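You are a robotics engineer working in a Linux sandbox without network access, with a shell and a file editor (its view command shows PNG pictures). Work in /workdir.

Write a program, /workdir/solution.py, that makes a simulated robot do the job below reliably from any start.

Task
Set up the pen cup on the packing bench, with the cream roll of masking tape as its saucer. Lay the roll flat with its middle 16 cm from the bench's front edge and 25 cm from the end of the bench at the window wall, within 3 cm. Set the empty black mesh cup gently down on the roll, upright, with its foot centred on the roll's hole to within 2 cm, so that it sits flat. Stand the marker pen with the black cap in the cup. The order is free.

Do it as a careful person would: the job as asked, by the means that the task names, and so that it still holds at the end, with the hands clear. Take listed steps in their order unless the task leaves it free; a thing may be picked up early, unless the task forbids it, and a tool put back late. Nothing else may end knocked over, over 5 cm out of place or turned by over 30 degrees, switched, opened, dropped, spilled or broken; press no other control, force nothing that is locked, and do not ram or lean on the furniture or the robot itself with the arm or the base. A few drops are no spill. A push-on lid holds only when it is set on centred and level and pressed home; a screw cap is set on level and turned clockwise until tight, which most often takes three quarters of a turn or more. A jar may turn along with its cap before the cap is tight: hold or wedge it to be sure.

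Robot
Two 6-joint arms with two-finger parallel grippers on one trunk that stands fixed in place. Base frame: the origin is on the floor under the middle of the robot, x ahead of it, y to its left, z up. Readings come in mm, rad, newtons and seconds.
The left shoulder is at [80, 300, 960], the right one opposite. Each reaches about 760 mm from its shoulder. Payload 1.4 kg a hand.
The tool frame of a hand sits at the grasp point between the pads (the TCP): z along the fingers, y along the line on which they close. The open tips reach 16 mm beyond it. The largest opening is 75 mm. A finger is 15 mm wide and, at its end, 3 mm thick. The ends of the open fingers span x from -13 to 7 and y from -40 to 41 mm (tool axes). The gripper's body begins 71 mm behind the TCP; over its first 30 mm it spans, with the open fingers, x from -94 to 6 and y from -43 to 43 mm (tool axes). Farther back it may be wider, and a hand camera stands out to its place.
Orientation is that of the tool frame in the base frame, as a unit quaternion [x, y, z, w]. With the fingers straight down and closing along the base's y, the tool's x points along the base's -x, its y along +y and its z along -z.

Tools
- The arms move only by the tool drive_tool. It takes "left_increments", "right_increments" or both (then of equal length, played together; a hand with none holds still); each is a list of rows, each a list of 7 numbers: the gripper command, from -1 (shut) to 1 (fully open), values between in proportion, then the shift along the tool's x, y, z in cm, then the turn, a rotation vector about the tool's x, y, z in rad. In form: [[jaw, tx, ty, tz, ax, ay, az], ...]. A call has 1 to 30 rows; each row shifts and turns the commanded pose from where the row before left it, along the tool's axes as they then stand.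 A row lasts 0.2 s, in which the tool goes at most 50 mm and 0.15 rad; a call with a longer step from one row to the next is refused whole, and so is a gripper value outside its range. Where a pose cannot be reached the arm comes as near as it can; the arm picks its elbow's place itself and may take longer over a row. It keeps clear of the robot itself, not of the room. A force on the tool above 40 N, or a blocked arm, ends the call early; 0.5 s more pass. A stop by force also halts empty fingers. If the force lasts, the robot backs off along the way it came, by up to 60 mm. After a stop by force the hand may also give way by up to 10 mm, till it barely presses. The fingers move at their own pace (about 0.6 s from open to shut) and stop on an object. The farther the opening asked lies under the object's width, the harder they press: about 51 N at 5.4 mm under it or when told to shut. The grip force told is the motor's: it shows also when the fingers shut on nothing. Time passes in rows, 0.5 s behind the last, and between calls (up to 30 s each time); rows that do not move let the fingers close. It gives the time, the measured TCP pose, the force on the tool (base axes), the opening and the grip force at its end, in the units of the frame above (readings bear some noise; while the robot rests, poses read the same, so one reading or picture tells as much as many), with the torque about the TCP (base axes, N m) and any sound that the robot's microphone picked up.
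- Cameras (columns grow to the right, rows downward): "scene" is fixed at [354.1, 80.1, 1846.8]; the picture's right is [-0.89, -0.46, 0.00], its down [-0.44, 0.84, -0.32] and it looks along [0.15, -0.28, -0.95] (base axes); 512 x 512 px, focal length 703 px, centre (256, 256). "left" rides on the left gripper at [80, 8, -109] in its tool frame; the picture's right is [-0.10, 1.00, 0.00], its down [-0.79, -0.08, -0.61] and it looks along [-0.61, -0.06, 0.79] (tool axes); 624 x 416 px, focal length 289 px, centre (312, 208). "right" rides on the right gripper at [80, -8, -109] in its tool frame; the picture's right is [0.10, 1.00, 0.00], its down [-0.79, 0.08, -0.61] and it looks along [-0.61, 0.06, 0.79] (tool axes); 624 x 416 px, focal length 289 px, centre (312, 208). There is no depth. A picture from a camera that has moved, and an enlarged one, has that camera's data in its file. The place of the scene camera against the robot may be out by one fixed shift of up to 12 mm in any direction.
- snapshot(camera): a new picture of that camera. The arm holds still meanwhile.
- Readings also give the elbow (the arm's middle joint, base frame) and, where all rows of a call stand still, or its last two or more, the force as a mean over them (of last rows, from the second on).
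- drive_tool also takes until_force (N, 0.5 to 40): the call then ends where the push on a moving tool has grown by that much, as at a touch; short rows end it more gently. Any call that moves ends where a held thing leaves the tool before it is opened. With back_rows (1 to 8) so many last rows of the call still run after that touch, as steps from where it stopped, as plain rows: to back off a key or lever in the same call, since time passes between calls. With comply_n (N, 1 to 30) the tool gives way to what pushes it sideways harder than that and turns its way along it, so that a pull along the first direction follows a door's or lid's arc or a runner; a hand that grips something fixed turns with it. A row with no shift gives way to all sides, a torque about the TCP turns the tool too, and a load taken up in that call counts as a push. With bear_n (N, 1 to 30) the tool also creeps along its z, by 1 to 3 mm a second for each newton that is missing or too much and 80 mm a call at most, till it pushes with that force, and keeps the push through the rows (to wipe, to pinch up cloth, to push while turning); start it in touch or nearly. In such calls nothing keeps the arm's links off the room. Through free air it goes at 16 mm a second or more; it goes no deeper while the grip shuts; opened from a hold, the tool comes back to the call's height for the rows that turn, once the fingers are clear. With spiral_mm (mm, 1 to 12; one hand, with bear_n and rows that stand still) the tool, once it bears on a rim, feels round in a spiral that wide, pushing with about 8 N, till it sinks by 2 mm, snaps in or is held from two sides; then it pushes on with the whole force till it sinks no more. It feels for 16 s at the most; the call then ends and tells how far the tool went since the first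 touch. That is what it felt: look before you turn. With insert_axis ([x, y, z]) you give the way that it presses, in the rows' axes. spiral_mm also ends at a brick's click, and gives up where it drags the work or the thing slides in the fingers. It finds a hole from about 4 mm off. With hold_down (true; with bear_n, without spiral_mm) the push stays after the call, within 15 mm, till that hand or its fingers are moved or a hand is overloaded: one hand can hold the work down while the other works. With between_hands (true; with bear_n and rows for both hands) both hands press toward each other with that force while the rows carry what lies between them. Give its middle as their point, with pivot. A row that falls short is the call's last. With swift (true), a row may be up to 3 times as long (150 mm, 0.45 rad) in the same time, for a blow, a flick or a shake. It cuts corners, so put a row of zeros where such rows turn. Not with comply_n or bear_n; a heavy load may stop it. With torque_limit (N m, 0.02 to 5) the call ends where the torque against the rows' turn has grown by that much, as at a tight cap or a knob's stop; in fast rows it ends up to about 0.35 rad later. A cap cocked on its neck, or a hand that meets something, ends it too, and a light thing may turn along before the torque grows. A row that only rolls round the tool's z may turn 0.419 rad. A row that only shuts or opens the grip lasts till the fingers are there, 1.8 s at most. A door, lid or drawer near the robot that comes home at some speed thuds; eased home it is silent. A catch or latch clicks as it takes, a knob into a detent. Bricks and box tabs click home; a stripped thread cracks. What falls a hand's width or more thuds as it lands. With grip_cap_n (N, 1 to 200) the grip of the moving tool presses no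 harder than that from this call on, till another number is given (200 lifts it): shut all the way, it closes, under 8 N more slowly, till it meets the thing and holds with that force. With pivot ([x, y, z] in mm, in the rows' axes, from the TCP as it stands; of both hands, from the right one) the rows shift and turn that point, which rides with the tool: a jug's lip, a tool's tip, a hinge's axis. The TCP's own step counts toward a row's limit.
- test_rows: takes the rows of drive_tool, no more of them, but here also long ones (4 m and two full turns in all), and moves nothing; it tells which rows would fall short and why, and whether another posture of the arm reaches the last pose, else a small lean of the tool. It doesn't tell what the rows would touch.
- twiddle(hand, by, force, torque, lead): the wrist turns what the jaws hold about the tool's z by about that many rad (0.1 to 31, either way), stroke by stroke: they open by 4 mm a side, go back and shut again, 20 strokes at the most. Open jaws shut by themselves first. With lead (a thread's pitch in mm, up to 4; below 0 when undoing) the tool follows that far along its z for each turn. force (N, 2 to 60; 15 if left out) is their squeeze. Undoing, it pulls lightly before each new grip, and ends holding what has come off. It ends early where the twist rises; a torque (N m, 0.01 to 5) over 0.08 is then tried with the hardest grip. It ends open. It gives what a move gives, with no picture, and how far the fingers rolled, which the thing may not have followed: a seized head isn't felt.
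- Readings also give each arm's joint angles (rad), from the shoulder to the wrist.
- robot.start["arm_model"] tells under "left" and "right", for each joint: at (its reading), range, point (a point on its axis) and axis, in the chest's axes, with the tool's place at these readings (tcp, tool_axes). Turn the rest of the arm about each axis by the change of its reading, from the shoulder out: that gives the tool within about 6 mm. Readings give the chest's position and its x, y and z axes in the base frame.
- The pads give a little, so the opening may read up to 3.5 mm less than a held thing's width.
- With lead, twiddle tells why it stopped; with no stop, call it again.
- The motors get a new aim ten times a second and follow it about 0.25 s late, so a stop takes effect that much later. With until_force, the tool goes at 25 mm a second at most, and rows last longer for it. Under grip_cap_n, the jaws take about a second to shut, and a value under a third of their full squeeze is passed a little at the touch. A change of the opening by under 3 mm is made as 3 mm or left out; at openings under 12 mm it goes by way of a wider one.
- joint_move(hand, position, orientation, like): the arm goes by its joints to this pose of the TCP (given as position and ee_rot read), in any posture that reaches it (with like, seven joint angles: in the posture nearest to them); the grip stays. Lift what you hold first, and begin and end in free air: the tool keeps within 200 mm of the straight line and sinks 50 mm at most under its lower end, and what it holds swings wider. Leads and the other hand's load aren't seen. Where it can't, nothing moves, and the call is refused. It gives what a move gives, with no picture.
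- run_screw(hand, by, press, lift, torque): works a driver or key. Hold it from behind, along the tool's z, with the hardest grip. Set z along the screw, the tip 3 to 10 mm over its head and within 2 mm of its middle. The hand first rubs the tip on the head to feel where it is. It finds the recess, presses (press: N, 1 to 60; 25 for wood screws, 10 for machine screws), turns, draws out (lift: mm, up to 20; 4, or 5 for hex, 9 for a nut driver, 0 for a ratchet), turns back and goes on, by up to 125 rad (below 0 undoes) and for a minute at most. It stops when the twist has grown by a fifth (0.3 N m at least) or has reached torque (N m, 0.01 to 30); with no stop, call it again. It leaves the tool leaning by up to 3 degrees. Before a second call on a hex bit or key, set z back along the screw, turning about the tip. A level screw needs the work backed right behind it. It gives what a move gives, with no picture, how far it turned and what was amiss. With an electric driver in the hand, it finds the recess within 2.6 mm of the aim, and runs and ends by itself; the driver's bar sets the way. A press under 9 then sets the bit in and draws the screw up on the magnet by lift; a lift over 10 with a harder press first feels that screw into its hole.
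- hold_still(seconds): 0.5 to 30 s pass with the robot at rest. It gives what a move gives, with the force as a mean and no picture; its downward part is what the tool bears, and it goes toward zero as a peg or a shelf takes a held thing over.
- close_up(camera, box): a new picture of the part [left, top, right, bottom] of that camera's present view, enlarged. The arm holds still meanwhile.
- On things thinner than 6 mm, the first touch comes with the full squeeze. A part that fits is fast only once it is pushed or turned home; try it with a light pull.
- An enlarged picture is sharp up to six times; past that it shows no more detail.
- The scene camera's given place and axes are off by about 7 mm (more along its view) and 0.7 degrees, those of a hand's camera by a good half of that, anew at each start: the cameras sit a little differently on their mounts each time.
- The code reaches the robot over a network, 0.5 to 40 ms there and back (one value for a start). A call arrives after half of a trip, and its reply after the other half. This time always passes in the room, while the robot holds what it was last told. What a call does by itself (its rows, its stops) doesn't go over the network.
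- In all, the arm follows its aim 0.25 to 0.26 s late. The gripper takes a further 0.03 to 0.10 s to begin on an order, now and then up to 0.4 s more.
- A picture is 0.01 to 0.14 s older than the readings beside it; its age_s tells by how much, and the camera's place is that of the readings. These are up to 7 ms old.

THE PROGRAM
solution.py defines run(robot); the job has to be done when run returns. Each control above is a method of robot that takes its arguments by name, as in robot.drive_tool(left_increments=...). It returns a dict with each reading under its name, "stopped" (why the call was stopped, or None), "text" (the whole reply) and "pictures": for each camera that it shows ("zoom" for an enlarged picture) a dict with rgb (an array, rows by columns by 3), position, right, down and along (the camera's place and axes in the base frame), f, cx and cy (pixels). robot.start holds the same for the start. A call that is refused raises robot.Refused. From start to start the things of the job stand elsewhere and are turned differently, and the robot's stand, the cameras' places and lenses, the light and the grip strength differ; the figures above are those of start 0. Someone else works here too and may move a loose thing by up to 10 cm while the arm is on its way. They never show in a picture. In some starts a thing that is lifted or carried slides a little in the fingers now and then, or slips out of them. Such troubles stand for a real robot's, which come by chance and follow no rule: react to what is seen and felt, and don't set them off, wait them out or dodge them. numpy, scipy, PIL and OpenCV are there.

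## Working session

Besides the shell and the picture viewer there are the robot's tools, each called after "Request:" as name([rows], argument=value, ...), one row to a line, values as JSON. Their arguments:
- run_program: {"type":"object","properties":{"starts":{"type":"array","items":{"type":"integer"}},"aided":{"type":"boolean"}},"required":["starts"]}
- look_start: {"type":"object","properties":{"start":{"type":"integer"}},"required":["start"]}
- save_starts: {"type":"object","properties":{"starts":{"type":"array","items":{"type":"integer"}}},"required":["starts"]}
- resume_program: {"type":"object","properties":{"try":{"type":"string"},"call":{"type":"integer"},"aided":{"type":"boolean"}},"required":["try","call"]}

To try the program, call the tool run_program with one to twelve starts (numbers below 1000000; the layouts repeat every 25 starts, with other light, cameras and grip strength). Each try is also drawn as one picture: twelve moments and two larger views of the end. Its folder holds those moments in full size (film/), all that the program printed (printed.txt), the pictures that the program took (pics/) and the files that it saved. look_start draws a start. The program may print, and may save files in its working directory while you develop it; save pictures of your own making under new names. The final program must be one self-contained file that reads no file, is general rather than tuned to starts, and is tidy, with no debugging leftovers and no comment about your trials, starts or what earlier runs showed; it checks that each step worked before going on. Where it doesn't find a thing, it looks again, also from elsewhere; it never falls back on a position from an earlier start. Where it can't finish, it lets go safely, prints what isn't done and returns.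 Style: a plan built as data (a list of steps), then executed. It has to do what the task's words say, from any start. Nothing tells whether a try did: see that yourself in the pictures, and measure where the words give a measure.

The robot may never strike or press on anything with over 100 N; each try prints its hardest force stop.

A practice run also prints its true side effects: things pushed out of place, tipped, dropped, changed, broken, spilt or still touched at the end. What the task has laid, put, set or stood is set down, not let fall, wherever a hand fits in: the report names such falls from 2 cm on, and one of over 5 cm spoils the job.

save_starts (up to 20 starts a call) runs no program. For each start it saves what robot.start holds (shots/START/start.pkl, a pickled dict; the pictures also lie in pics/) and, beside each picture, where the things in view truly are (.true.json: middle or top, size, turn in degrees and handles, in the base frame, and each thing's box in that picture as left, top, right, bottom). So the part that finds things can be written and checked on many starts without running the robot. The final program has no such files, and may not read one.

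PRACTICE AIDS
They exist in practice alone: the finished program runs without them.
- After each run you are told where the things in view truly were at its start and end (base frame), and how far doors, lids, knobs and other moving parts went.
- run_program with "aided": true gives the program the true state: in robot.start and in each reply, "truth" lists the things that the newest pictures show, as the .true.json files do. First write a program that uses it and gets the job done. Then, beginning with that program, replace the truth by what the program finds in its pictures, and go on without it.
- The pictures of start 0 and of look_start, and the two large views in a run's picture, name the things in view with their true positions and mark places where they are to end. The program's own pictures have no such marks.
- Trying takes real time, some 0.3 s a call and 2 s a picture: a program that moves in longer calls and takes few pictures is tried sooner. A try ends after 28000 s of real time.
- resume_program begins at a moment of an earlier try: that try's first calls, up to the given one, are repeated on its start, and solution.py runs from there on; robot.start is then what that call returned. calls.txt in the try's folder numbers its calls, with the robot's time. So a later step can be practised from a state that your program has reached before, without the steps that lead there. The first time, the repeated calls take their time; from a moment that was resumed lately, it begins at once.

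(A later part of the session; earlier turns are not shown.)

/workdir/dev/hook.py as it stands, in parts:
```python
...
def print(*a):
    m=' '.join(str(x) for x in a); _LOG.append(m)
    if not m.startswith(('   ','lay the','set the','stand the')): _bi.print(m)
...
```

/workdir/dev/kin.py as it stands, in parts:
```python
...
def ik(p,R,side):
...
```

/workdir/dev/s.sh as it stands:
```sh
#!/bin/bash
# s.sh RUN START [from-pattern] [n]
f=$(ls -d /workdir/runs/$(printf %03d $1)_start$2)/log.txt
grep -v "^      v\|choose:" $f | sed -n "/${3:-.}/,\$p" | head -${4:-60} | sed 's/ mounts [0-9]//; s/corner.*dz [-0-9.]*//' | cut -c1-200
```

Request:
run_program(starts=[2,5,6,7,8,9,10,11], aided=true)

```text
start 2: the program ran to its end; ended at 217 s after 210 calls; force stops 0; side effects: none; picture: runs/009_start2/film.png
truly, at the start (base frame, mm): masking tape middle [448.0, -105.0, 862.0], turned 60.0 degrees; pen pot middle [649.0, -257.0, 899.0], turned -130.0 degrees; marker pen middle [420.0, 70.0, 859.0], turned -96.0 degrees; parcel scale tare button middle [606.0, 340.0, 914.0], slid to -0.0 (shut 0.0, open 2.0); pick-up card middle [530.0, 130.0, 850.0], turned -86.0 degrees; rubber stamp middle [690.0, 150.0, 889.0], turned -82.0 degrees; top drawer middle [611.0, 30.0, 641.0], slid to 0.0 (shut 0.0, open 328.0); parcel scale middle [805.0, 400.0, 1060.0], turned -90.0 degrees
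truly, at the end (base frame, mm): masking tape middle [554.0, -48.0, 862.0], turned 65.0 degrees; pen pot middle [537.0, -38.0, 917.0], turned -102.0 degrees; marker pen middle [506.0, -21.0, 919.0], turned -23.0 degrees; pick-up card middle [530.0, 130.0, 850.0], turned -86.0 degrees; parcel scale tare button middle [606.0, 340.0, 914.0], slid to -0.0 (shut 0.0, open 2.0); rubber stamp middle [690.0, 150.0, 889.0], turned -82.0 degrees
truly, parts that move: parcel scale tare button slides from 0 (shut) to 2 (open) mm: -0 at the start, -0 to -0 on the way, -0 at the end; top drawer slides from 0 (shut) to 328 (open) mm: 0 at the start, 0 to 0 on the way, 0 at the end; second drawer slides from 0 (shut) to 328 (open) mm: 0 at the start, 0 to 0 on the way, 0 at the end; ink pad lid turns from 0 (shut) to 170 (open) degrees: 170 at the start, 170 to 170 on the way, 170 at the end
the roll has been moved by 79 mm
the roll has been moved by 12 mm
the pen met something on its way down
no hand can take the cup where it is
no hand can take the cup where it is
no hand can take the cup where it is
no hand can take the cup where it is
no hand can take the cup where it is
no hand can take the cup where it is
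not done: set the cup on the roll
cpu 62.7 calls 210 pics 98

start 5: the program ran to its end; ended at 276 s after 235 calls; force stops 0; side effects: none; picture: runs/009_start5/film.png
truly, at the start (base frame, mm): masking tape middle [529.0, -244.0, 862.0], turned -68.0 degrees; pen pot middle [710.0, -66.0, 899.0], turned -152.0 degrees; marker pen middle [420.0, 47.0, 859.0], turned -114.0 degrees; pick-up card middle [530.0, 130.0, 850.0], turned -86.0 degrees; rubber stamp middle [690.0, 150.0, 889.0], turned -82.0 degrees; top drawer middle [611.0, 30.0, 641.0], slid to 0.0 (shut 0.0, open 328.0); parcel scale middle [805.0, 400.0, 1060.0], turned -90.0 degrees
truly, at the end (base frame, mm): masking tape middle [557.0, -48.0, 862.0], turned -44.0 degrees; pen pot middle [577.0, -42.0, 924.0], turned -164.0 degrees; marker pen middle [420.0, 47.0, 859.0], turned -114.0 degrees; pick-up card middle [530.0, 130.0, 850.0], turned -86.0 degrees; rubber stamp middle [690.0, 150.0, 889.0], turned -82.0 degrees
truly, parts that move: top drawer slides from 0 (shut) to 328 (open) mm: 0 at the start, 0 to 0 on the way, 0 at the end; ink pad lid turns from 0 (shut) to 170 (open) degrees: 170 at the start, 170 to 170 on the way, 170 at the end; parcel scale tare button slides from 0 (shut) to 2 (open) mm: -0 at the start, -0 to -0 on the way, -0 at the end; second drawer slides from 0 (shut) to 328 (open) mm: 0 at the start, 0 to 0 on the way, 0 at the end
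the fingers met something over the cup
the fingers met something over the cup
the fingers met something over the cup
the fingers met something over the cup
the fingers met something over the cup
the fingers met something over the cup
not done: set the cup on the roll
not done: stand the pen in the cup
cpu 47.8 calls 235 pics 85

start 6: the program ran to its end; ended at 147 s after 134 calls; force stops 0; side effects: none; picture: runs/009_start6/film.png
truly, at the start (base frame, mm): masking tape middle [492.0, -236.0, 862.0], turned -83.0 degrees; pen pot middle [679.0, -89.0, 899.0], turned 117.0 degrees; marker pen middle [426.0, -3.0, 859.0], turned 96.0 degrees; pick-up card middle [530.0, 130.0, 850.0], turned -86.0 degrees; rubber stamp middle [690.0, 150.0, 889.0], turned -82.0 degrees; top drawer middle [611.0, 30.0, 641.0], slid to 0.0 (shut 0.0, open 328.0); parcel scale middle [805.0, 400.0, 1060.0], turned -90.0 degrees
truly, at the end (base frame, mm): masking tape middle [553.0, -47.0, 862.0], turned -71.0 degrees; pen pot middle [565.0, -45.0, 924.0], turned 121.0 degrees; marker pen middle [585.0, -43.0, 946.0], turned -176.0 degrees; pick-up card middle [530.0, 130.0, 850.0], turned -86.0 degrees; rubber stamp middle [690.0, 150.0, 889.0], turned -82.0 degrees
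truly, parts that move: top drawer slides from 0 (shut) to 328 (open) mm: 0 at the start, 0 to 0 on the way, 0 at the end; parcel scale tare button slides from 0 (shut) to 2 (open) mm: -0 at the start, -0 to -0 on the way, -0 at the end; ink pad lid turns from 0 (shut) to 170 (open) degrees: 170 at the start, 170 to 170 on the way, 170 at the end; second drawer slides from 0 (shut) to 328 (open) mm: 0 at the start, 0 to 0 on the way, 0 at the end
the pen met something on its way down
all done
cpu 20.2 calls 134 pics 51

start 7: the program ran to its end; ended at 200 s after 189 calls; force stops 0; side effects: none; picture: runs/009_start7/film.png
truly, at the start (base frame, mm): masking tape middle [527.0, -220.0, 862.0], turned -92.0 degrees; pen pot middle [710.0, -45.0, 899.0], turned -83.0 degrees; marker pen middle [449.0, 10.0, 859.0], turned 71.0 degrees; pick-up card middle [530.0, 130.0, 850.0], turned -86.0 degrees; rubber stamp middle [690.0, 150.0, 889.0], turned -82.0 degrees; top drawer middle [611.0, 30.0, 641.0], slid to 0.0 (shut 0.0, open 328.0); parcel scale middle [805.0, 400.0, 1060.0], turned -90.0 degrees
truly, at the end (base frame, mm): masking tape middle [552.0, -47.0, 862.0], turned -78.0 degrees; pen pot middle [561.0, -48.0, 924.0], turned -95.0 degrees; marker pen middle [584.0, -50.0, 946.0], turned 171.0 degrees; pick-up card middle [530.0, 130.0, 850.0], turned -86.0 degrees; rubber stamp middle [690.0, 150.0, 889.0], turned -82.0 degrees
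truly, parts that move: top drawer slides from 0 (shut) to 328 (open) mm: 0 at the start, 0 to 0 on the way, 0 at the end; parcel scale tare button slides from 0 (shut) to 2 (open) mm: -0 at the start, -0 to -0 on the way, -0 at the end; ink pad lid turns from 0 (shut) to 170 (open) degrees: 170 at the start, 170 to 170 on the way, 170 at the end; second drawer slides from 0 (shut) to 328 (open) mm: 0 at the start, 0 to 0 on the way, 0 at the end
all done
cpu 29.4 calls 189 pics 67

start 8: the program ran to its end; ended at 308 s after 325 calls; force stops 0; side effects: none; picture: runs/009_start8/film.png
truly, at the start (base frame, mm): masking tape middle [491.0, -186.0, 862.0], turned 68.0 degrees; pen pot middle [691.0, -123.0, 899.0], turned -33.0 degrees; marker pen middle [440.0, -20.0, 859.0], turned -90.0 degrees; parcel scale tare button middle [606.0, 340.0, 914.0], slid to -0.0 (shut 0.0, open 2.0); pick-up card middle [530.0, 130.0, 850.0], turned -86.0 degrees; rubber stamp middle [690.0, 150.0, 889.0], turned -82.0 degrees; top drawer middle [611.0, 30.0, 641.0], slid to 0.0 (shut 0.0, open 328.0); parcel scale middle [805.0, 400.0, 1060.0], turned -90.0 degrees
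truly, at the end (base frame, mm): masking tape middle [603.0, -57.0, 862.0], turned 93.0 degrees; pen pot middle [691.0, -123.0, 899.0], turned -33.0 degrees; marker pen middle [440.0, -20.0, 859.0], turned -90.0 degrees; pick-up card middle [530.0, 130.0, 850.0], turned -86.0 degrees; parcel scale tare button middle [606.0, 340.0, 914.0], slid to -0.0 (shut 0.0, open 2.0); rubber stamp middle [690.0, 150.0, 889.0], turned -82.0 degrees
truly, parts that move: parcel scale tare button slides from 0 (shut) to 2 (open) mm: -0 at the start, -0 to -0 on the way, -0 at the end; top drawer slides from 0 (shut) to 328 (open) mm: 0 at the start, 0 to 0 on the way, 0 at the end; ink pad lid turns from 0 (shut) to 170 (open) degrees: 170 at the start, 170 to 170 on the way, 170 at the end; second drawer slides from 0 (shut) to 328 (open) mm: 0 at the start, 0 to 0 on the way, 0 at the end
the roll has been moved by 43 mm
the roll has been moved by 46 mm
the roll has been moved by 47 mm
the roll has been moved by 48 mm
the roll has been moved by 49 mm
the roll has been moved by 46 mm
the roll has been moved by 48 mm
not done: lay the roll at its place
not done: set the cup on the roll
not done: stand the pen in the cup
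cpu 39.9 calls 325 pics 109

start 9: the program ran to its end; ended at 167 s after 155 calls; force stops 0; side effects: none; picture: runs/009_start9/film.png
truly, at the start (base frame, mm): masking tape middle [479.0, -229.0, 862.0], turned -107.0 degrees; pen pot middle [713.0, -48.0, 899.0], turned -137.0 degrees; marker pen middle [413.0, -43.0, 859.0], turned 97.0 degrees; parcel scale tare button middle [606.0, 340.0, 914.0], slid to -0.0 (shut 0.0, open 2.0); pick-up card middle [530.0, 130.0, 850.0], turned -86.0 degrees; rubber stamp middle [690.0, 150.0, 889.0], turned -82.0 degrees; top drawer middle [611.0, 30.0, 641.0], slid to 0.0 (shut 0.0, open 328.0); parcel scale middle [805.0, 400.0, 1060.0], turned -90.0 degrees
truly, at the end (base frame, mm): masking tape middle [556.0, -52.0, 862.0], turned -95.0 degrees; pen pot middle [572.0, -47.0, 924.0], turned -153.0 degrees; marker pen middle [589.0, -38.0, 946.0], turned -162.0 degrees; pick-up card middle [530.0, 130.0, 850.0], turned -86.0 degrees; parcel scale tare button middle [606.0, 340.0, 914.0], slid to -0.0 (shut 0.0, open 2.0); rubber stamp middle [690.0, 150.0, 889.0], turned -82.0 degrees
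truly, parts that move: parcel scale tare button slides from 0 (shut) to 2 (open) mm: -0 at the start, -0 to -0 on the way, -0 at the end; top drawer slides from 0 (shut) to 328 (open) mm: 0 at the start, 0 to 0 on the way, 0 at the end; ink pad lid turns from 0 (shut) to 170 (open) degrees: 170 at the start, 170 to 170 on the way, 170 at the end; second drawer slides from 0 (shut) to 328 (open) mm: 0 at the start, 0 to 0 on the way, 0 at the end
the pen met something on its way down
all done
cpu 20.3 calls 155 pics 51

start 10: the program ran to its end; ended at 251 s after 242 calls; force stops 0; side effects: none; picture: runs/009_start10/film.png
truly, at the start (base frame, mm): masking tape middle [480.0, -246.0, 862.0], turned 179.0 degrees; pen pot middle [657.0, -204.0, 899.0], turned -40.0 degrees; marker pen middle [441.0, 31.0, 859.0], turned 119.0 degrees; parcel scale tare button middle [606.0, 340.0, 914.0], slid to -0.0 (shut 0.0, open 2.0); pick-up card middle [530.0, 130.0, 850.0], turned -86.0 degrees; rubber stamp middle [690.0, 150.0, 889.0], turned -82.0 degrees; top drawer middle [611.0, 30.0, 641.0], slid to 0.0 (shut 0.0, open 328.0); parcel scale middle [805.0, 400.0, 1060.0], turned -90.0 degrees
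truly, at the end (base frame, mm): masking tape middle [552.0, -48.0, 862.0], turned -165.0 degrees; pen pot middle [566.0, -50.0, 924.0], turned -42.0 degrees; marker pen middle [564.0, -65.0, 945.0], turned 61.0 degrees; pick-up card middle [530.0, 130.0, 850.0], turned -86.0 degrees; parcel scale tare button middle [606.0, 340.0, 914.0], slid to -0.0 (shut 0.0, open 2.0); rubber stamp middle [690.0, 150.0, 889.0], turned -82.0 degrees
truly, parts that move: parcel scale tare button slides from 0 (shut) to 2 (open) mm: -0 at the start, -0 to -0 on the way, -0 at the end; top drawer slides from 0 (shut) to 328 (open) mm: 0 at the start, 0 to 0 on the way, 0 at the end; ink pad lid turns from 0 (shut) to 170 (open) degrees: 170 at the start, 170 to 170 on the way, 170 at the end; second drawer slides from 0 (shut) to 328 (open) mm: 0 at the start, 0 to 0 on the way, 0 at the end
the right hand was stopped: stopped in row 4 (right hand): the held thing left the tool; the commanded pose is now the measured one
the fingers met something over the pen
the right hand was stopped: stopped in row 1 (right hand): the held thing left the tool; the commanded pose is now the measured one
the pen met something on its way down
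all done
cpu 28.3 calls 242 pics 76

start 11: the program ran to its end; ended at 261 s after 242 calls; force stops 0; side effects: none; picture: runs/009_start11/film.png
truly, at the start (base frame, mm): masking tape middle [499.0, -211.0, 862.0], turned 12.0 degrees; pen pot middle [684.0, -85.0, 899.0], turned 152.0 degrees; marker pen middle [387.0, -82.0, 859.0], turned 99.0 degrees; pick-up card middle [480.0, 130.0, 850.0], turned -86.0 degrees; rubber stamp middle [640.0, 150.0, 889.0], turned -82.0 degrees; parcel scale middle [755.0, 400.0, 1060.0], turned -90.0 degrees; top drawer middle [561.0, 30.0, 641.0], slid to 0.0 (shut 0.0, open 328.0); tape dispenser middle [800.0, -180.0, 886.0], turned 0.0 degrees; ink pad middle [804.0, 130.0, 857.0], turned -90.0 degrees
truly, at the end (base frame, mm): masking tape middle [506.0, -51.0, 862.0], turned 38.0 degrees; pen pot middle [519.0, -48.0, 924.0], turned 163.0 degrees; marker pen middle [509.0, -60.0, 945.0], turned 42.0 degrees; pick-up card middle [480.0, 130.0, 850.0], turned -86.0 degrees; rubber stamp middle [640.0, 150.0, 889.0], turned -82.0 degrees
truly, parts that move: top drawer slides from 0 (shut) to 328 (open) mm: 0 at the start, 0 to 0 on the way, 0 at the end; parcel scale tare button slides from 0 (shut) to 2 (open) mm: -0 at the start, -0 to -0 on the way, -0 at the end; ink pad lid turns from 0 (shut) to 170 (open) degrees: 170 at the start, 170 to 170 on the way, 170 at the end; second drawer slides from 0 (shut) to 328 (open) mm: 0 at the start, 0 to 0 on the way, 0 at the end
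the roll has been moved by 89 mm
the pen met something on its way down
there is no clear way for the right hand
the pen has been moved by 104 mm
the pen has been moved by 29 mm
all done
cpu 40.3 calls 242 pics 84
```

```bash
cd /workdir && cat > dev/sk.py <<'E'
import sys,pickle,glob,numpy as np
np.set_printoptions(precision=1,suppress=True,linewidth=220)
def load(r,s): return pickle.load(open(f'/workdir/runs/{int(r):03d}_start{s}/plays.pkl','rb'))
def sinks(P):
    out={}
    for k,p in enumerate(P):
        if p['sink']: out.setdefault(p['sink'][0],[]).append(k)
    return out
if __name__=='__main__':
    P=load(*sys.argv[1:3]); want=[int(x) for x in sys.argv[3:]]
    for n,ks in sinks(P).items():
        if want and n not in want: continue
        tgt=P[ks[0]]['sink'][1]; ld=P[ks[0]]['load']
        print('sink',n,P[ks[0]]['hand'],ld,len(ks))
        if not want: continue
        for k in range(ks[0]-3,ks[-1]+2):
            p,o=P[k],P[k-1]
            print('  ','*' if k in ks else ' ',p['n'],'daim',p['aim']-o['aim'],'dread',p['read']-o['read'],'miss',p['pose']-tgt,'lag',p['read']-p['aim'],'F',p['force'],p['truth'].get(ld) if ld else '')
E
python3 dev/sk.py 9 2; python3 dev/sk.py 9 5;  dev/s.sh 9 5 "set the cup" 24
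```

```text
sink 27 right None 4
sink 42 right roll 7
sink 68 right None 4
sink 84 right cup 8
sink 108 left None 11
sink 136 left pen 9
sink 145 left pen 4
sink 22 right None 5
sink 37 right roll 7
sink 62 right None 3
sink 84 right None 3
sink 107 right None 4
sink 131 right None 4
sink 156 right None 4
sink 181 right None 4
sink 203 right None 4
sink 217 right cup 9
set the cup on the roll
   [57 t59] match: right cup d[ 0.3  5.3 -2.1] 0.7deg bias [ 0.8  9.6 -2.1] twist [-0.4 -0.2 -0. ]
   [60 t62] match: right cup d[-2.4  1.1  3.3] 1.5deg bias [-2.7  9.   1.5] twist [-0.3  1.3 -0.2]
   [65 t69] sink: short 12.3 miss [-0.7  0.5 12.3] lag [-0.6  0.3 -6.7]
the fingers met something over the cup
   [73 t76] survey:  cup [316.1 231.6] z899 t0 roll [164.5 248.6] z862 t0 pen [ 28.6 342.9] z859 t90 stands False TRUE roll[557, -48, 862]t0 cup[710, -66, 899]t0 pen[420, 47, 859]t0
set the cup on the roll
   [77 t84] match: right cup d[ 2.3 -0.8 -5.7] 1.6deg bias [ 1.2 10.3 -1.7] twist [-0.4 -0.3 -0.1]
   [80 t88] match: right cup d[-1.3  0.5  4.2] 1.5deg bias [-1.4  9.1  2.2] twist [-0.1  1.  -0.9]
   [87 t96] sink: short 15.9 miss [-0.3  0.4 15.9] lag [-0.8 -1.4 -8. ]
the fingers met something over the cup
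   [95 t103] survey:  cup [316.1 231.6] z899 t0 roll [164.5 248.6] z862 t0 pen [ 28.6 342.9] z859 t90 stands False TRUE roll[557, -48, 862]t0 cup[710, -66, 899]t0 pen[420, 47, 859]t0
set the cup on the roll
   [99 t111] match: right cup d[ 1.2 -1.4 -4.9] 1.3deg bias [ 0.7  9.7 -0.5] twist [-0.8  0.1 -0.1]
   [103 t116] match: right cup d[-2.4  1.3  1.8] 1.2deg bias [-2.4  9.6  1.7] twist [-0.7  1.2 -0.4]
   [111 t125] sink: short 13.3 miss [ 0.9  0.5 13.3] lag [0.5 1.  3.5]
the fingers met something over the cup
   [120 t134] survey:  cup [316.1 231.6] z899 t0 roll [164.5 248.6] z862 t0 pen [ 28.6 342.9] z859 t90 stands False TRUE roll[557, -48, 862]t0 cup[710, -66, 899]t0 pen[420, 47, 859]t0
set the cup on the roll
   [124 t142] match: right cup d[ 1.4 -0.9 -5.9] 1.5deg bias [ 0.8 10.6 -1.6] twist [-0.7 -0.3 -0.4]
   [127 t146] match: right cup d[-1.5  0.9  3.8] 2.4deg bias [-2.9  9.3  2.4] twist [-0.7  2.1 -0.3]
   [135 t156] sink: short 12.0 miss [-0.1  0.3 12. ] lag [-0.7  1.8  5.1]
the fingers met something over the cup
   [144 t164] survey:  cup [316.1 231.5] z899 t0 roll [164.5 248.6] z862 t0 pen [ 28.6 342.9] z859 t90 stands False TRUE roll[557, -48, 862]t0 cup[710, -66, 899]t0 pen[420, 47, 859]t0
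```

```bash
cd /workdir && dev/s.sh 9 8 . 40
```

```text
   [10 t5] survey:  cup [298.6 176.5] z899 t0 roll [ 99.9 112.9] z862 t0 pen [ 49.4 278.7] z859 t90 stands False TRUE roll[491, -186, 862]t0 cup[691, -123, 899]t0 pen[440, -20, 859]t0
lay the roll at its place
   ** TRUE MOVE masking tape [498.0, -190.0, 863.0] yaw 68.0 -> [540.0, -214.0, 862.0] yaw 66.0 call 13 tag sight
   [14 t11] match: right roll d[ 51.1 -19.5  13. ] 4.4deg bias [ 47.4 -22.9   8.3] twist [ 1.5  4.  -0.9]
   ** TRUE MOVE masking tape [540.0, -214.0, 862.0] yaw 66.0 -> [564.0, -229.0, 862.0] yaw 65.0 call 14 tag None
the roll has been moved by 43 mm
   [16 t14] match: right roll d[0.  0.  2.5] 1.0deg bias [ 46.6 -22.7   9.6] twist [ 1.   4.9 -0.6]
   [20 t18] match: right roll d[-1.4 -1.   1.8] 0.5deg bias [ 44.8 -23.2  10.8] twist [ 0.6  5.1 -0.3]
   [22 t20] match: right roll d[ 0.6 -0.1 -0.2] 0.2deg bias [ 45.4 -23.2  10.5] twist [ 0.5  5.  -0.2]
   [28 t26] sink: short None miss [-0.3  0.1  0.2] lag [ 0.6 -0.9  6.3]
   [29 t26] match: right roll d[ 0.4 -0.3 -0.8] 0.1deg bias [ 45.8 -23.6   9.8] twist [ 0.6  5.1 -0.3]
   [30 t28] set_jaw: 0 -> 16.5
   [34 t32] check_load: [  1.3 -45.8  11.1] [-0.506, 0.001, -0.862] tilt 0.3 err [-38.4  16.6   2.3] open 16.5 TRUE roll[565, -227, 886]t0 cup[691, -123, 899]t0 pen[440, -20, 859]t0
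   [38 t36] check_load: [  1.3 -45.8  10.8] [-0.506, 0.006, -0.863] tilt 0.4 err [-40.   21.9   2.3] open 16.5 TRUE roll[591, -71, 890]t0 cup[691, -123, 899]t0 pen[440, -20, 859]t0
   [46 t43] sink: short 2.6 miss [2.3 0.9 2.6] lag [1.8 0.2 3.1]
   [53 t50] survey:  cup [298.6 176.5] z899 t0 roll [201.8 230.2] z862 t0 pen [ 49.4 278.7] z859 t90 stands False TRUE roll[594, -69, 862]t0 cup[691, -123, 899]t0 pen[440, -20, 859]t0
lay the roll at its place
the roll has been moved by 46 mm
   [57 t56] match: right roll d[0.  0.  3.2] 1.0deg bias [ 44.6 -22.9  12.8] twist [-0.2  5.4  0.3]
   [61 t59] match: right roll d[-1.1  5.  -2.1] 1.4deg bias [ 44.8 -19.1  12.1] twist [ 1.   5.  -0.4]
   [64 t63] match: right roll d[ 3.3 -1.2 -0.8] 0.1deg bias [ 48.1 -20.4  11.4] twist [ 1.1  5.  -0.5]
   [69 t67] reach: miss [-0.2  0.2 -3.5] [-0.2  0.3  0.1] lag [ -1.7   0.3 -12.5]
   [74 t72] sink: short None miss [-0.5 -0.2 -0.7] lag [-2.4  0.2 -9.1]
   [75 t72] match: right roll d[ 2.1 -2.9  1.3] 0.1deg bias [ 50.2 -23.3  12.7] twist [ 1.1  5.1 -0.5]
   [77 t74] set_jaw: 0 -> 18.1
   [79 t76] check_load: [  0.1 -46.    9.4] [-0.501, 0.008, -0.865] tilt 0.4 err [-41.8  17.9   0.6] open 18.1 TRUE roll[592, -68, 882]t0 cup[691, -123, 899]t0 pen[440, -20, 859]t0
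   [85 t80] check_load: [  0.2 -46.1   9.9] [-0.501, 0.008, -0.865] tilt 0.5 err [-42.   19.3   0.8] open 18.1 TRUE roll[596, -67, 894]t0 cup[691, -123, 899]t0 pen[440, -20, 859]t0
   [96 t89] sink: short 0.8 miss [2.  0.3 0.8] lag [ -3.6  -1.  -13.7]
   [105 t98] survey:  cup [298.6 176.6] z899 t0 roll [204.6 231.1] z862 t0 pen [ 49.4 278.7] z859 t90 stands False TRUE roll[596, -68, 862]t0 cup[691, -123, 899]t0 pen[440, -20, 859]t0
lay the roll at its place
the roll has been moved by 47 mm
   [109 t105] match: right roll d[0.  0.  0.7] 2.9deg bias [ 46.7 -21.4  13. ] twist [-1.1  5.7  1.3]
   [113 t108] match: right roll d[-2.   7.1 -3.4] 2.7deg bias [ 47.2 -16.6  12.2] twist [ 1.1  4.9 -0.1]
   [116 t112] match: right roll d[ 3.7 -1.2 -0.4] 0.3deg bias [ 51.  -18.   11.9] twist [ 1.3  5.  -0.2]
   [126 t120] sink: short None miss [ 0.2 -0.3 -2.4] lag [-1.7 -1.  -6.4]
   [127 t120] match: right roll d[ 1.4 -2.4  0.9] 0.1deg bias [ 52.3 -20.5  12.8] twist [ 1.2  5.1 -0.2]
   [128 t122] set_jaw: 0 -> 18.6
   [130 t123] check_load: [ -0.1 -46.1   8. ] [-0.496, 0.005, -0.868] tilt 0.5 err [-44.8  15.1   0.1] open 18.6 TRUE roll[593, -66, 882]t0 cup[691, -123, 899]t0 pen[440, -20, 859]t0
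   [135 t126] check_load: [ -0.2 -46.4   7.8] [-0.496, 0.005, -0.868] tilt 0.4 err [-44.5  15.8   0.4] open 18.6 TRUE roll[597, -65, 894]t1 cup[691, -123, 899]t0 pen[440, -20, 859]t0
   [141 t131] sink: short 4.2 miss [ 0.7 -0.5  4.2] lag [-3.5 -2.2 -9. ]
```

```bash
cd /workdir && python3 dev/sk.py 9 5 62 107 217 | cut -c1-190; python3 dev/sk.py 9 2 84 108 136 145 | cut -c1-190
```

```text
sink 62 right None 3
     59 daim [-1.4  3.5 -8.1] dread [-1.5  4.3 -8.3] miss [-0.1  0.8 35.8] lag [ 1.4 -2.7  7.9] F [-14.6, -4.5, -2.8] 
     61 daim [-3.4 -1.4 -5.1] dread [ -4.6   0.1 -25. ] miss [-1.2  1.5  7.1] lag [  0.2  -1.2 -12. ] F [5.5, 2.2, -0.2] 
     62 daim [ 1.2 -1.5 19.9] dread [ 2.3 -0.5 20.3] miss [ 1.1  1.  27.4] lag [  1.3  -0.2 -11.6] F [15.4, 4.2, 0.8] 
   * 63 daim [ -0.7  -0.6 -12. ] dread [-2.4 -0.4 -9.1] miss [-1.3  0.6 18.3] lag [-0.5  0.  -8.7] F [7.0, 2.0, 0.9] 
   * 64 daim [  0.8  -0.4 -12. ] dread [ 0.6  0.1 -6.1] miss [-0.7  0.7 12.2] lag [-0.6  0.5 -2.8] F [5.0, 2.3, 0.3] 
   * 65 daim [0. 0. 4.] dread [ 0.  -0.2  0.1] miss [-0.7  0.5 12.3] lag [-0.6  0.3 -6.7] F [-0.5, 0.7, -1.7] 
     66 daim [0. 0. 0.] dread [-0.1  0.1  0. ] miss [-0.8  0.6 12.3] lag [-0.7  0.4 -6.7] F [-0.3, -0.4, -0.8] 
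sink 107 right None 4
     105 daim [-0.7 -1.5 16. ] dread [-1.2 -0.3 13.8] miss [-0.5  1.2 24.8] lag [  0.9  -0.6 -12. ] F [10.3, 2.4, 0.2] 
     106 daim [ 0.5 -1.2  2.2] dread [-0.2 -0.3 -0.7] miss [-0.7  0.9 24.1] lag [  0.2   0.2 -14.8] F [-0.9, 0.5, -1.6] 
     107 daim [ 0.7 -0.9  2.9] dread [ 0.1 -0.9  1.2] miss [-0.6 -0.  25.3] lag [ -0.3   0.2 -16.5] F [5.6, 1.4, -2.5] 
   * 108 daim [  0.3   0.  -12. ] dread [-0.2  0.  -2.3] miss [-0.8 -0.  23. ] lag [-0.9  0.2 -6.8] F [6.6, 2.6, 1.2] 
   * 109 daim [  0.5   0.  -12. ] dread [ 1.   0.7 -4.7] miss [ 0.2  0.7 18.3] lag [-0.3  0.8  0.5] F [-1.9, -0.3, -0.5] 
   * 110 daim [ -0.1  -0.4 -12. ] dread [ 0.8 -0.4 -5.4] miss [ 1.   0.3 12.9] lag [0.6 0.8 7.1] F [-6.2, -1.5, 0.5] 
   * 111 daim [0. 0. 4.] dread [-0.1  0.2  0.4] miss [ 0.9  0.5 13.3] lag [0.5 1.  3.5] F [-4.0, -1.0, 0.2] 
     112 daim [0. 0. 0.] dread [ 0.   0.2 -0.1] miss [ 0.9  0.7 13.2] lag [0.5 1.2 3.4] F [-2.3, -0.3, 0.7] 
sink 217 right cup 9
     211 daim [ 6.2  2.  20.4] dread [ 7.8  2.4 18.5] miss [133.5 -19.1  -3.1] lag [ -4.7  -0.1 -14.2] F [-3.5, -0.4, -1.6] ([714.0, -58.0, 921.0], 3)
     214 daim [-137.9   19.4   18.5] dread [-135.3   18.5   14.7] miss [-1.8 -0.6 11.6] lag [ -2.2  -1.  -18. ] F [3.2, 0.0, -1.8] ([566.0, -46.0, 935.0], 3)
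     215 daim [ 2.2  1.  18. ] dread [-0.1  0.4 16.7] miss [-1.9 -0.2 28.3] lag [ -4.4  -1.6 -19.2] F [3.2, 2.0, -1.8] ([567.0, -45.0, 951.0], 1)
   * 218 daim [  1.1   0.1 -12. ] dread [ 1.6  1.3 -0.8] miss [-0.3  1.1 27.5] lag [-4.  -0.4 -8. ] F [-3.2, -2.1, -0.3] ([570.0, -43.0, 951.0], 1)
   * 219 daim [  0.2  -0.7 -12. ] dread [ 0.  -1.  -8.6] miss [-0.3  0.1 18.9] lag [-4.2 -0.7 -4.6] F [-1.6, -1.3, 0.7] ([569.0, -43.0, 942.0], 1)
   * 220 daim [ 0.2 -0.1 -9.9] dread [-0.1 -0.1 -9. ] miss [-0.4  0.   9.9] lag [-4.4 -0.7 -3.7] F [-0.1, -0.6, 1.1] ([569.0, -43.0, 933.0], 1)
   * 221 daim [ 0.2 -0.  -3.5] dread [-1.2 -0.5 -3.4] miss [-1.6 -0.5  6.5] lag [-5.9 -1.1 -3.6] F [1.1, -1.0, 1.7] ([568.0, -44.0, 930.0], 1)
   * 222 daim [ 1.   0.3 -3.5] dread [ 0.9  0.4 -3.2] miss [-0.7 -0.1  3.3] lag [-5.9 -1.  -3.3] F [0.3, -0.4, 1.8] ([569.0, -43.0, 927.0], 1)
   * 223 daim [ 0.4  0.  -3.5] dread [ 1.2 -0.1 -2.1] miss [ 0.5 -0.2  1.2] lag [-5.2 -1.2 -1.9] F [2.4, 1.8, 2.2] ([570.0, -42.0, 924.0], 1)
   * 224 daim [-0.3  0.1 -3.5] dread [ 1.6  0.7 -0.4] miss [2.1 0.5 0.8] lag [-3.3 -0.5  1.2] F [-0.3, 0.4, 2.2] ([572.0, -41.0, 924.0], 2)
   * 225 daim [-1.3 -0.3 -3.5] dread [0.  0.9 0.3] miss [2.1 1.4 1.1] lag [-2.   0.7  5. ] F [3.4, 1.1, 2.1] ([574.0, -41.0, 925.0], 3)
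   * 226 daim [0. 0. 4.] dread [ 0.1 -0.1  0. ] miss [2.2 1.3 1.1] lag [-1.9  0.6  1. ] F [-0.6, -0.6, 0.2] ([574.0, -41.0, 925.0], 3)
     227 daim [0. 0. 0.] dread [0.5 0.1 0.7] miss [2.7 1.4 1.8] lag [-1.4  0.7  1.7] F [-0.3, -0.5, 0.8] ([577.0, -42.0, 924.0], 0)
sink 84 right cup 8
     80 daim [3.2 3.  7.4] dread [3.9 3.5 3.4] miss [ 1.2  0.6 26.2] lag [ -2.5  -2.4 -11.4] F [0.7, -0.7, -2.1] ([568.0, -54.0, 949.0], 0)
     81 daim [-0.7 -0.5  4. ] dread [0.7 0.  0.5] miss [ 1.9  0.6 26.7] lag [ -1.1  -1.9 -14.9] F [11.5, 6.6, 2.3] ([569.0, -54.0, 949.0], 0)
     84 daim [-1.9 -0.6  0. ] dread [-2.7 -0.5 -1.7] miss [-0.8  0.1 25. ] lag [ -1.9  -1.8 -16.6] F [10.9, 5.5, 4.0] ([566.0, -55.0, 948.0], 0)
   * 85 daim [  0.5  -0.1 -12. ] dread [ -0.2  -0.5 -10.3] miss [-1.  -0.4 14.7] lag [ -2.5  -2.2 -14.9] F [5.2, 3.0, 0.2] ([566.0, -55.0, 938.0], 0)
   * 86 daim [ 0.6  0.2 -5.7] dread [ 1.3  0.1 -2.8] miss [ 0.3 -0.3 11.9] lag [ -1.8  -2.3 -12. ] F [-5.1, -2.0, -3.5] ([567.0, -54.0, 935.0], 0)
   * 87 daim [-0.2  0.2 -3.5] dread [-0.6  0.8 -1.9] miss [-0.3  0.5 10. ] lag [ -2.2  -1.6 -10.4] F [5.3, 4.2, 1.4] ([567.0, -54.0, 933.0], 0)
   * 88 daim [ 0.2 -0.3 -3.5] dread [ 0.1 -0.5 -4.3] miss [-0.2  0.   5.7] lag [ -2.2  -1.8 -11.2] F [5.4, 3.3, 1.5] ([567.0, -54.0, 929.0], 0)
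   * 89 daim [ 0.1 -0.  -3.5] dread [ 0.1  0.3 -4.5] miss [-0.1  0.3  1.2] lag [ -2.2  -1.5 -12.2] F [5.2, 3.1, 0.7] ([567.0, -54.0, 924.0], 0)
   * 90 daim [ 0.  -0.2 -3.5] dread [ 1.1 -0.2  0.3] miss [1.  0.1 1.5] lag [-1.2 -1.5 -8.4] F [10.0, 6.1, 2.0] ([568.0, -53.0, 924.0], 1)
   * 91 daim [-0.6 -0.1 -3.5] dread [-0.8  0.4 -0.3] miss [0.2 0.5 1.2] lag [-1.4 -1.  -5.2] F [6.3, 3.4, 2.6] ([568.0, -54.0, 924.0], 1)
   * 92 daim [0. 0. 4.] dread [ 0.  -0.1  0. ] miss [0.2 0.4 1.2] lag [-1.4 -1.1 -9.2] F [-0.1, 0.4, -1.3] ([568.0, -54.0, 925.0], 1)
     93 daim [0. 0. 0.] dread [ 0.1 -0.2  0.2] miss [0.3 0.2 1.4] lag [-1.3 -1.3 -9. ] F [2.4, 0.8, 0.3] ([569.0, -54.0, 924.0], 0)
sink 108 left None 11
     105 daim [ 13.2  -3.1 -37.5] dread [ 15.4  -5.5 -30.9] miss [ 1.3  0.6 42.8] lag [1.3 0.6 6.8] F [0.9, 0.3, 1.7] 
     106 daim [-1.3 -0.6 -6.8] dread [-1.4 -0.7 -9.3] miss [-0.1 -0.1 33.5] lag [1.3 0.5 4.3] F [0.2, 0.2, 1.0] 
     108 daim [-0.1  1.7 -8.1] dread [-0.2  0.9 -6.7] miss [-0.1 -0.8 28.4] lag [ 1.2 -0.2  5.7] F [-0.3, 0.1, 1.4] 
   * 109 daim [  0.1   0.5 -12. ] dread [  0.3   0.6 -11.8] miss [ 0.2 -0.2 16.6] lag [ 1.4 -0.1  5.9] F [1.5, -0.3, 2.0] 
   * 110 daim [ -0.1   0.1 -10.6] dread [  0.8  -0.8 -11.1] miss [ 1.  -1.   5.5] lag [ 2.3 -1.   5.4] F [0.7, -1.0, 1.2] 
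   * 111 daim [-0.6  0.6 -3.5] dread [-0.5  0.1 -2.8] miss [ 0.5 -0.9  2.7] lag [ 2.5 -1.4  6.1] F [0.0, 0.4, 1.7] 
   * 112 daim [-0.3  0.5 -2.7] dread [ 0.5  0.3 -1.7] miss [ 1.  -0.6  1. ] lag [ 3.3 -1.7  7.1] F [-0.5, -0.5, 2.1] 
   * 113 daim [-0.6  0.3 -1. ] dread [ 0.  -0.1  0. ] miss [ 1.  -0.7  1. ] lag [ 3.9 -2.1  8.1] F [2.3, -0.3, 4.8] 
   * 114 daim [-0.6  0.4 -1. ] dread [0.2 0.4 0. ] miss [ 1.2 -0.3  1. ] lag [ 4.7 -2.1  9.1] F [3.0, -0.7, 4.5] 
   * 115 daim [-0.7  0.2 -1. ] dread [ 0.   0.2 -0.1] miss [ 1.2 -0.1  0.9] lag [ 5.4 -2.  10. ] F [3.1, -0.8, 5.3] 
   * 116 daim [-0.7  0.  -0.9] dread [-0.3 -0.4  0. ] miss [ 0.9 -0.5  0.9] lag [ 5.8 -2.5 10.9] F [4.0, -1.3, 4.9] 
   * 117 daim [-0.5  0.3 -0.9] dread [-0.1  0.  -0.2] miss [ 0.8 -0.5  0.7] lag [ 6.3 -2.7 11.6] F [2.4, 0.4, 5.7] 
   * 118 daim [-0.5  0.3 -0.7] dread [-0.1  0.   0. ] miss [ 0.7 -0.5  0.7] lag [ 6.7 -3.  12.3] F [4.4, -0.7, 7.1] 
   * 119 daim [-0.4  0.3 -0.7] dread [ 0.   0.3 -0.1] miss [ 0.7 -0.2  0.6] lag [ 7.1 -3.  12.9] F [3.0, -1.1, 5.8] 
     121 daim [-0.5  2.8  0. ] dread [-0.5  0.5 -0.4] miss [-0.  -2.3  0.1] lag [ 7.1 -5.3 12.5] F [-2.1, 0.8, 2.5] 
sink 136 left pen 9
     134 daim [ 84.  -59.5   3.9] dread [ 82.  -57.   18.4] miss [ -2.    2.5 130.5] lag [-1.2  1.5  1.9] F [-4.1, 3.5, -1.5] ([583.0, -62.0, 1074.0], 80)
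     135 daim [  2.   -2.5 -14.5] dread [  2.7  -2.7 -18.3] miss [  0.7  -0.2 112.2] lag [-0.5  1.3 -1.9] F [-5.3, 3.1, -3.3] ([585.0, -63.0, 1056.0], 78)
     136 daim [-0.7  0.2  3.8] dread [-0.7  0.3  4.5] miss [  0.    0.1 116.7] lag [-0.5  1.4 -1.2] F [-4.2, 2.7, -2.6] ([584.0, -63.0, 1060.0], 78)
   * 137 daim [ -0.   -0.1 -12. ] dread [  1.2  -0.8 -20.3] miss [ 1.2 -0.7 96.4] lag [ 0.8  0.7 -9.5] F [8.0, -4.9, 3.4] ([584.0, -63.0, 1039.0], 77)
   * 138 daim [ -0.7   0.4 -12. ] dread [  0.2   0.1 -14.7] miss [ 1.4 -0.6 81.7] lag [  1.7   0.4 -12.2] F [5.6, -4.7, 2.1] ([584.0, -63.0, 1024.0], 77)
   * 139 daim [ -0.9   0.4 -12. ] dread [ -0.7  -0.5 -11.4] miss [ 0.7 -1.1 70.3] lag [  1.9  -0.5 -11.6] F [5.1, -3.7, 2.6] ([584.0, -63.0, 1013.0], 77)
   * 140 daim [ -0.4   0.7 -12. ] dread [ -0.2   1.1 -13.1] miss [ 0.5  0.  57.2] lag [  2.1  -0.  -12.7] F [5.0, -3.8, 1.2] ([583.0, -62.0, 999.0], 77)
   * 141 daim [ -0.3  -0.  -12. ] dread [  0.1  -0.1 -12.3] miss [ 0.6 -0.1 44.9] lag [  2.5  -0.1 -13. ] F [7.6, -4.2, 2.1] ([583.0, -62.0, 987.0], 77)
   * 142 daim [ -0.4   0.1 -12. ] dread [ -1.5  -0.3 -11.9] miss [-0.9 -0.4 33. ] lag [  1.4  -0.5 -12.9] F [9.3, -6.5, 2.4] ([582.0, -62.0, 975.0], 77)
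   * 143 daim [  0.5   0.2 -12. ] dread [ 0.   0.3 -8.7] miss [-0.9 -0.1 24.3] lag [ 0.9 -0.4 -9.6] F [3.8, -3.4, 1.7] ([582.0, -62.0, 967.0], 77)
   * 144 daim [  0.5   0.1 -12. ] dread [ 0.4  0.8 -6.9] miss [-0.5  0.7 17.4] lag [ 0.7  0.3 -4.5] F [3.4, -2.5, 1.6] ([582.0, -62.0, 960.0], 77)
   * 145 daim [0. 0. 4.] dread [-0.1  0.   0.3] miss [-0.6  0.7 17.7] lag [ 0.6  0.3 -8.2] F [0.9, -0.3, -0.9] ([582.0, -62.0, 960.0], 77)
     146 daim [  0.   0. -12.] dread [ 0.   0.4 -5.9] miss [-0.6  1.1 11.8] lag [ 0.6  0.7 -2.1] F [1.9, -1.2, 0.7] ([582.0, -62.0, 955.0], 78)
sink 145 left pen 4
     143 daim [  0.5   0.2 -12. ] dread [ 0.   0.3 -8.7] miss [-0.3 -0.8 51.5] lag [ 0.9 -0.4 -9.6] F [3.8, -3.4, 1.7] ([582.0, -62.0, 967.0], 77)
     144 daim [  0.5   0.1 -12. ] dread [ 0.4  0.8 -6.9] miss [ 0.1  0.  44.6] lag [ 0.7  0.3 -4.5] F [3.4, -2.5, 1.6] ([582.0, -62.0, 960.0], 77)
     145 daim [0. 0. 4.] dread [-0.1  0.   0.3] miss [ 0.   0.  44.9] lag [ 0.6  0.3 -8.2] F [0.9, -0.3, -0.9] ([582.0, -62.0, 960.0], 77)
   * 146 daim [  0.   0. -12.] dread [ 0.   0.4 -5.9] miss [ 0.   0.4 39. ] lag [ 0.6  0.7 -2.1] F [1.9, -1.2, 0.7] ([582.0, -62.0, 955.0], 78)
   * 147 daim [  0.   -0.2 -12. ] dread [-0.8 -0.2 -7.2] miss [-0.8  0.2 31.8] lag [-0.2  0.8  2.7] F [1.0, -0.6, 1.2] ([582.0, -62.0, 948.0], 78)
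   * 148 daim [  0.5  -0.1 -12. ] dread [ 2.3 -1.  -1.8] miss [ 1.5 -0.8 30. ] lag [ 1.7 -0.1 12.9] F [1.4, -1.6, 2.8] ([585.0, -64.0, 947.0], 79)
   * 149 daim [0. 0. 4.] dread [-0.1 -0.1  0.2] miss [ 1.4 -0.9 30.2] lag [ 1.6 -0.2  9.1] F [-1.4, 1.5, 0.8] ([585.0, -64.0, 947.0], 79)
     150 daim [0. 0. 0.] dread [-1.   0.4 -2.3] miss [ 0.4 -0.5 27.9] lag [0.6 0.2 6.8] F [-3.2, 1.2, 1.4] ([588.0, -64.0, 946.0], 78)
```

```bash
cd /workdir && cat dev/kin.py; python3 - <<'E'
import pickle
s=pickle.load(open('/workdir/shots/5/start.pkl','rb'))
print(s['arm_model']['right'])
E
```

```text
import numpy as np
from scipy.spatial.transform import Rotation as Rot
UP,FORE,BEND,LINK=264.0,252.1,0.240,74.0
WR=np.array([-44.0,0,-166.5])
def ik(p,R,side):
    "side=-1 right, +1 left; returns q (6), margin dict"
    W=p+R@WR
    d=W-np.array([60.,300.*side,960.])
    az=np.arctan2(d[1],d[0]); r=np.hypot(d[0],d[1])
    c,s=np.cos(az),np.sin(az)
    L=np.array([[c,s,0],[-s,c,0],[0,0,1]])@R
    z=L[:,2]
    sw=np.arcsin(np.clip(z[1],-1,1))
    pit=np.arctan2(z[0],z[2])%(2*np.pi)
    link=np.array([np.sin(pit),0,np.cos(pit)])
    x0=np.array([np.cos(pit),0,-np.sin(pit)])
    y0=np.cross(z,x0)
    roll=np.arctan2(L[:,0]@y0,L[:,0]@x0)
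    a=r-20-LINK*link[0]; h=d[2]-LINK*link[2]
    D=np.hypot(a,h)
    if D>UP+FORE: return None,D
    e=np.arccos(np.clip((D*D-UP**2-FORE**2)/(2*UP*FORE),-1,1))
    q1=np.arctan2(a,h)-np.arctan2(FORE*np.sin(e),UP+FORE*np.cos(e))
    q3=e+BEND
    return np.array([az,q1,q3,pit-q1-q3,sw,roll]),D
def ok(p,R,side,dmax=505,m=0.08):
    q,D=ik(p,R,side)
    return q is not None and D<=dmax and abs(q[3])<1.536-m and abs(q[4])<1.536-m and abs(q[5])<2.059-m and q[2]<3.05-m and -1.5<q[1]<2.0
def tilt(az,b):
    z=np.array([np.sin(b)*np.cos(az),np.sin(b)*np.sin(az),-np.cos(b)]); y=np.array([-np.sin(az),np.cos(az),0]); return np.c_[np.cross(y,z),y,z]
if __name__=='__main__':
    print(ik(np.array([393.5,-149.1,1001.1]),Rot.from_rotvec([-0.019,3.123,0.025]).as_matrix(),-1),[0.379, 0.538, 0.0, 1.051, 1.531, 1.562, 0.367])
    print(ik(np.array([397.4, 299.7, 885.7]),Rot.from_quat([0.004, 1.0, 0.003, 0.002]).as_matrix(),1))
{'at': [0.00506, 0.46845, 0.0, 1.62804, 1.04528, 1.57882, -0.00454], 'range': [[-2.58309, 3.01942], [-1.53589, 2.05949], [0.0, 0.0], [0.03491, 3.05433], [-1.53589, 1.53589], [0.03491, 3.10669], [-2.05949, 2.05949]], 'point': [[60.0, -300.0, -40.9], [80.0, -299.9, 0.0], [80.0, -299.9, 0.0], [199.2, -299.3, 235.6], [441.2, -298.0, 164.5], [480.7, -297.9, 90.5], [441.2, -298.3, 55.2]], 'axis': [[0.0, 0.0, 1.0], [-0.0051, 1.0, 0.0], [0.0, 0.0, 0.0], [-0.0051, 1.0, 0.0], [-0.0051, 1.0, 0.0], [-1.0, -0.0051, 0.0002], [-0.0001, -0.008, -1.0]], 'slides': [False, False, False, False, False, False, False], 'tcp': [397.2, -299.8, -75.8], 'tool_axes': [[-1.0, -0.0097, 0.0002], [-0.0097, 0.9999, -0.008], [-0.0001, -0.008, -1.0]]}
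```

```bash
cd /workdir && cat > dev/jl.py <<'E'
import sys; sys.path.insert(0,'/workdir/dev')
from sk import *
import kin
def jl(P):
    out=[]; last={}
    for p in P:
        side=1 if p['hand']=='left' else -1
        qa,_=kin.ik(p['aim'],p['aimR'],side); qr,_=kin.ik(p['read'],p['readR'],side)
        if qa is None or qr is None: continue
        if p['hand'] in last: out.append((p,qa,qr,qa-last[p['hand']][0],qr-last[p['hand']][1]))
        last[p['hand']]=qa,qr
    return out
if __name__=='__main__':
    a,b=int(sys.argv[3]),int(sys.argv[4])
    f=lambda v:' '.join(f"{1000*x:5.0f}" for x in v[1:4])
    for p,qa,qr,da,dr in jl(load(*sys.argv[1:3])):
        if a<=p['n']<=b: print(p['n'],f"r{p['rows']:<2d}",'q',f(qr),'| daim',f(da),'| dread',f(dr),'| lag',f(qr-qa),f"| z {p['read'][2]-p['aim'][2]:.0f}")
E
python3 dev/jl.py 9 5 55 66; python3 dev/jl.py 9 5 98 112;  python3 dev/jl.py 9 2 128 150
```

```text
55 r14 q   851   752   795 | daim  1244 -1332  -147 | dread  1223 -1297  -165 | lag   -18    23   -14 | z 3
58 r9  q  1012   721   281 | daim   154    -3  -535 | dread   161   -31  -514 | lag   -11    -5     6 | z 8
59 r1  q  1027   718   280 | daim    12     3    -5 | dread    15    -3    -1 | lag    -8   -11    10 | z 8
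61 r1  q  1004   856   170 | daim   -50   138  -118 | dread   -23   139  -110 | lag    20   -10    18 | z -12
62 r4  q   981   852   152 | daim   -27    -2    -7 | dread   -23    -4   -18 | lag    24   -12     7 | z -12
63 r5  q   968   915   103 | daim    -2    52   -49 | dread   -14    62   -49 | lag    12    -2     8 | z -9
64 r5  q   968   945    63 | daim    10    30   -39 | dread     0    31   -40 | lag     3    -1     7 | z -3
65 r1  q   967   946    63 | daim    -2   -12    14 | dread    -0     0     0 | lag     5    11    -7 | z -7
66 r2  q   967   946    62 | daim     0     0     0 | dread    -0     1    -0 | lag     4    12    -8 | z -7
100 r9  q   999   756   266 | daim   256  -203  -325 | dread   259  -213  -307 | lag   -15    14     6 | z 2
101 r1  q  1001   756   249 | daim    15   -15    -5 | dread     3    -1   -17 | lag   -27    28    -6 | z 7
102 r1  q  1030   713   271 | daim    13   -15    12 | dread    29   -43    23 | lag   -11    -0     5 | z 6
104 r1  q  1011   832   181 | daim   -55   145  -111 | dread   -20   119   -90 | lag    25   -26    26 | z -10
105 r4  q   973   873   145 | daim   -34    22   -19 | dread   -38    41   -36 | lag    21    -8     8 | z -12
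106 r1  q   973   872   148 | daim     2   -15    16 | dread     0    -0     3 | lag    19     7    -4 | z -15
107 r1  q   974   865   156 | daim     2   -15    13 | dread     0    -7     9 | lag    17    15    -9 | z -17
108 r5  q   966   898   122 | daim     4    41   -45 | dread    -8    32   -35 | lag     6     6     1 | z -7
109 r5  q   968   919    88 | daim     7    34   -41 | dread     3    21   -34 | lag     1    -7     9 | z 0
110 r5  q   971   941    57 | daim     6    37   -43 | dread     3    22   -31 | lag    -2   -22    20 | z 7
111 r1  q   969   943    56 | daim    -3   -11    14 | dread    -2     2    -1 | lag    -1    -9     6 | z 3
112 r2  q   970   942    56 | daim     0     0     0 | dread     0    -0    -0 | lag    -1   -10     6 | z 3
128 r25 q   265  1880  -192 | daim  -227   312 -1215 | dread  -240   285 -1201 | lag    -2   -10     9 | z 4
131 r10 q   191  1600   122 | daim   -89  -293   318 | dread   -74  -280   314 | lag    12     3     5 | z -9
132 r1  q   186  1583   129 | daim    -9   -19     4 | dread    -5   -17     7 | lag    17     5     7 | z -13
134 r10 q   612   948   296 | daim   454  -646   183 | dread   425  -635   167 | lag   -12    16    -9 | z 2
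135 r2  q   645   933   317 | daim    30   -19    24 | dread    33   -15    21 | lag    -8    21   -11 | z -2
136 r1  q   646   915   333 | daim    -4    -4     2 | dread     1   -18    16 | lag    -4     6     3 | z -1
137 r5  q   645   983   283 | daim   -15    74   -59 | dread    -0    68   -50 | lag    11    -0    12 | z -9
138 r5  q   638  1050   229 | daim   -15    73   -58 | dread    -7    67   -54 | lag    19    -6    15 | z -12
139 r5  q   629  1110   175 | daim   -11    66   -55 | dread    -8    61   -54 | lag    22   -11    16 | z -12
140 r5  q   624  1170   122 | daim    -7    58   -52 | dread    -6    60   -53 | lag    23   -10    15 | z -13
141 r5  q   624  1219    71 | daim    -1    50   -48 | dread     0    49   -51 | lag    25   -11    12 | z -13
142 r5  q   622  1269    23 | daim     1    46   -47 | dread    -2    50   -48 | lag    22    -7    11 | z -13
143 r5  q   624  1304   -16 | daim     6    38   -44 | dread     2    34   -39 | lag    18   -11    16 | z -10
144 r5  q   624  1340   -62 | daim     8    35   -43 | dread    -0    37   -46 | lag     9    -9    13 | z -4
145 r1  q   623  1340   -61 | daim    -2   -12    15 | dread    -1    -0     1 | lag    11     3    -0 | z -8
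146 r5  q   625  1364   -91 | daim     8    35   -43 | dread     2    24   -30 | lag     5    -9    13 | z -2
147 r5  q   626  1400  -136 | daim    11    31   -42 | dread     1    36   -46 | lag    -5    -4     9 | z 3
148 r5  q   632  1417  -181 | daim    14    27   -40 | dread     6    17   -45 | lag   -12   -14     5 | z 13
149 r1  q   631  1416  -180 | daim    -4   -10    14 | dread    -0    -0     1 | lag    -9    -5    -8 | z 9
150 r2  q   632  1417  -172 | daim     0     0     0 | dread     0     1     8 | lag    -8    -4     0 | z 7
```

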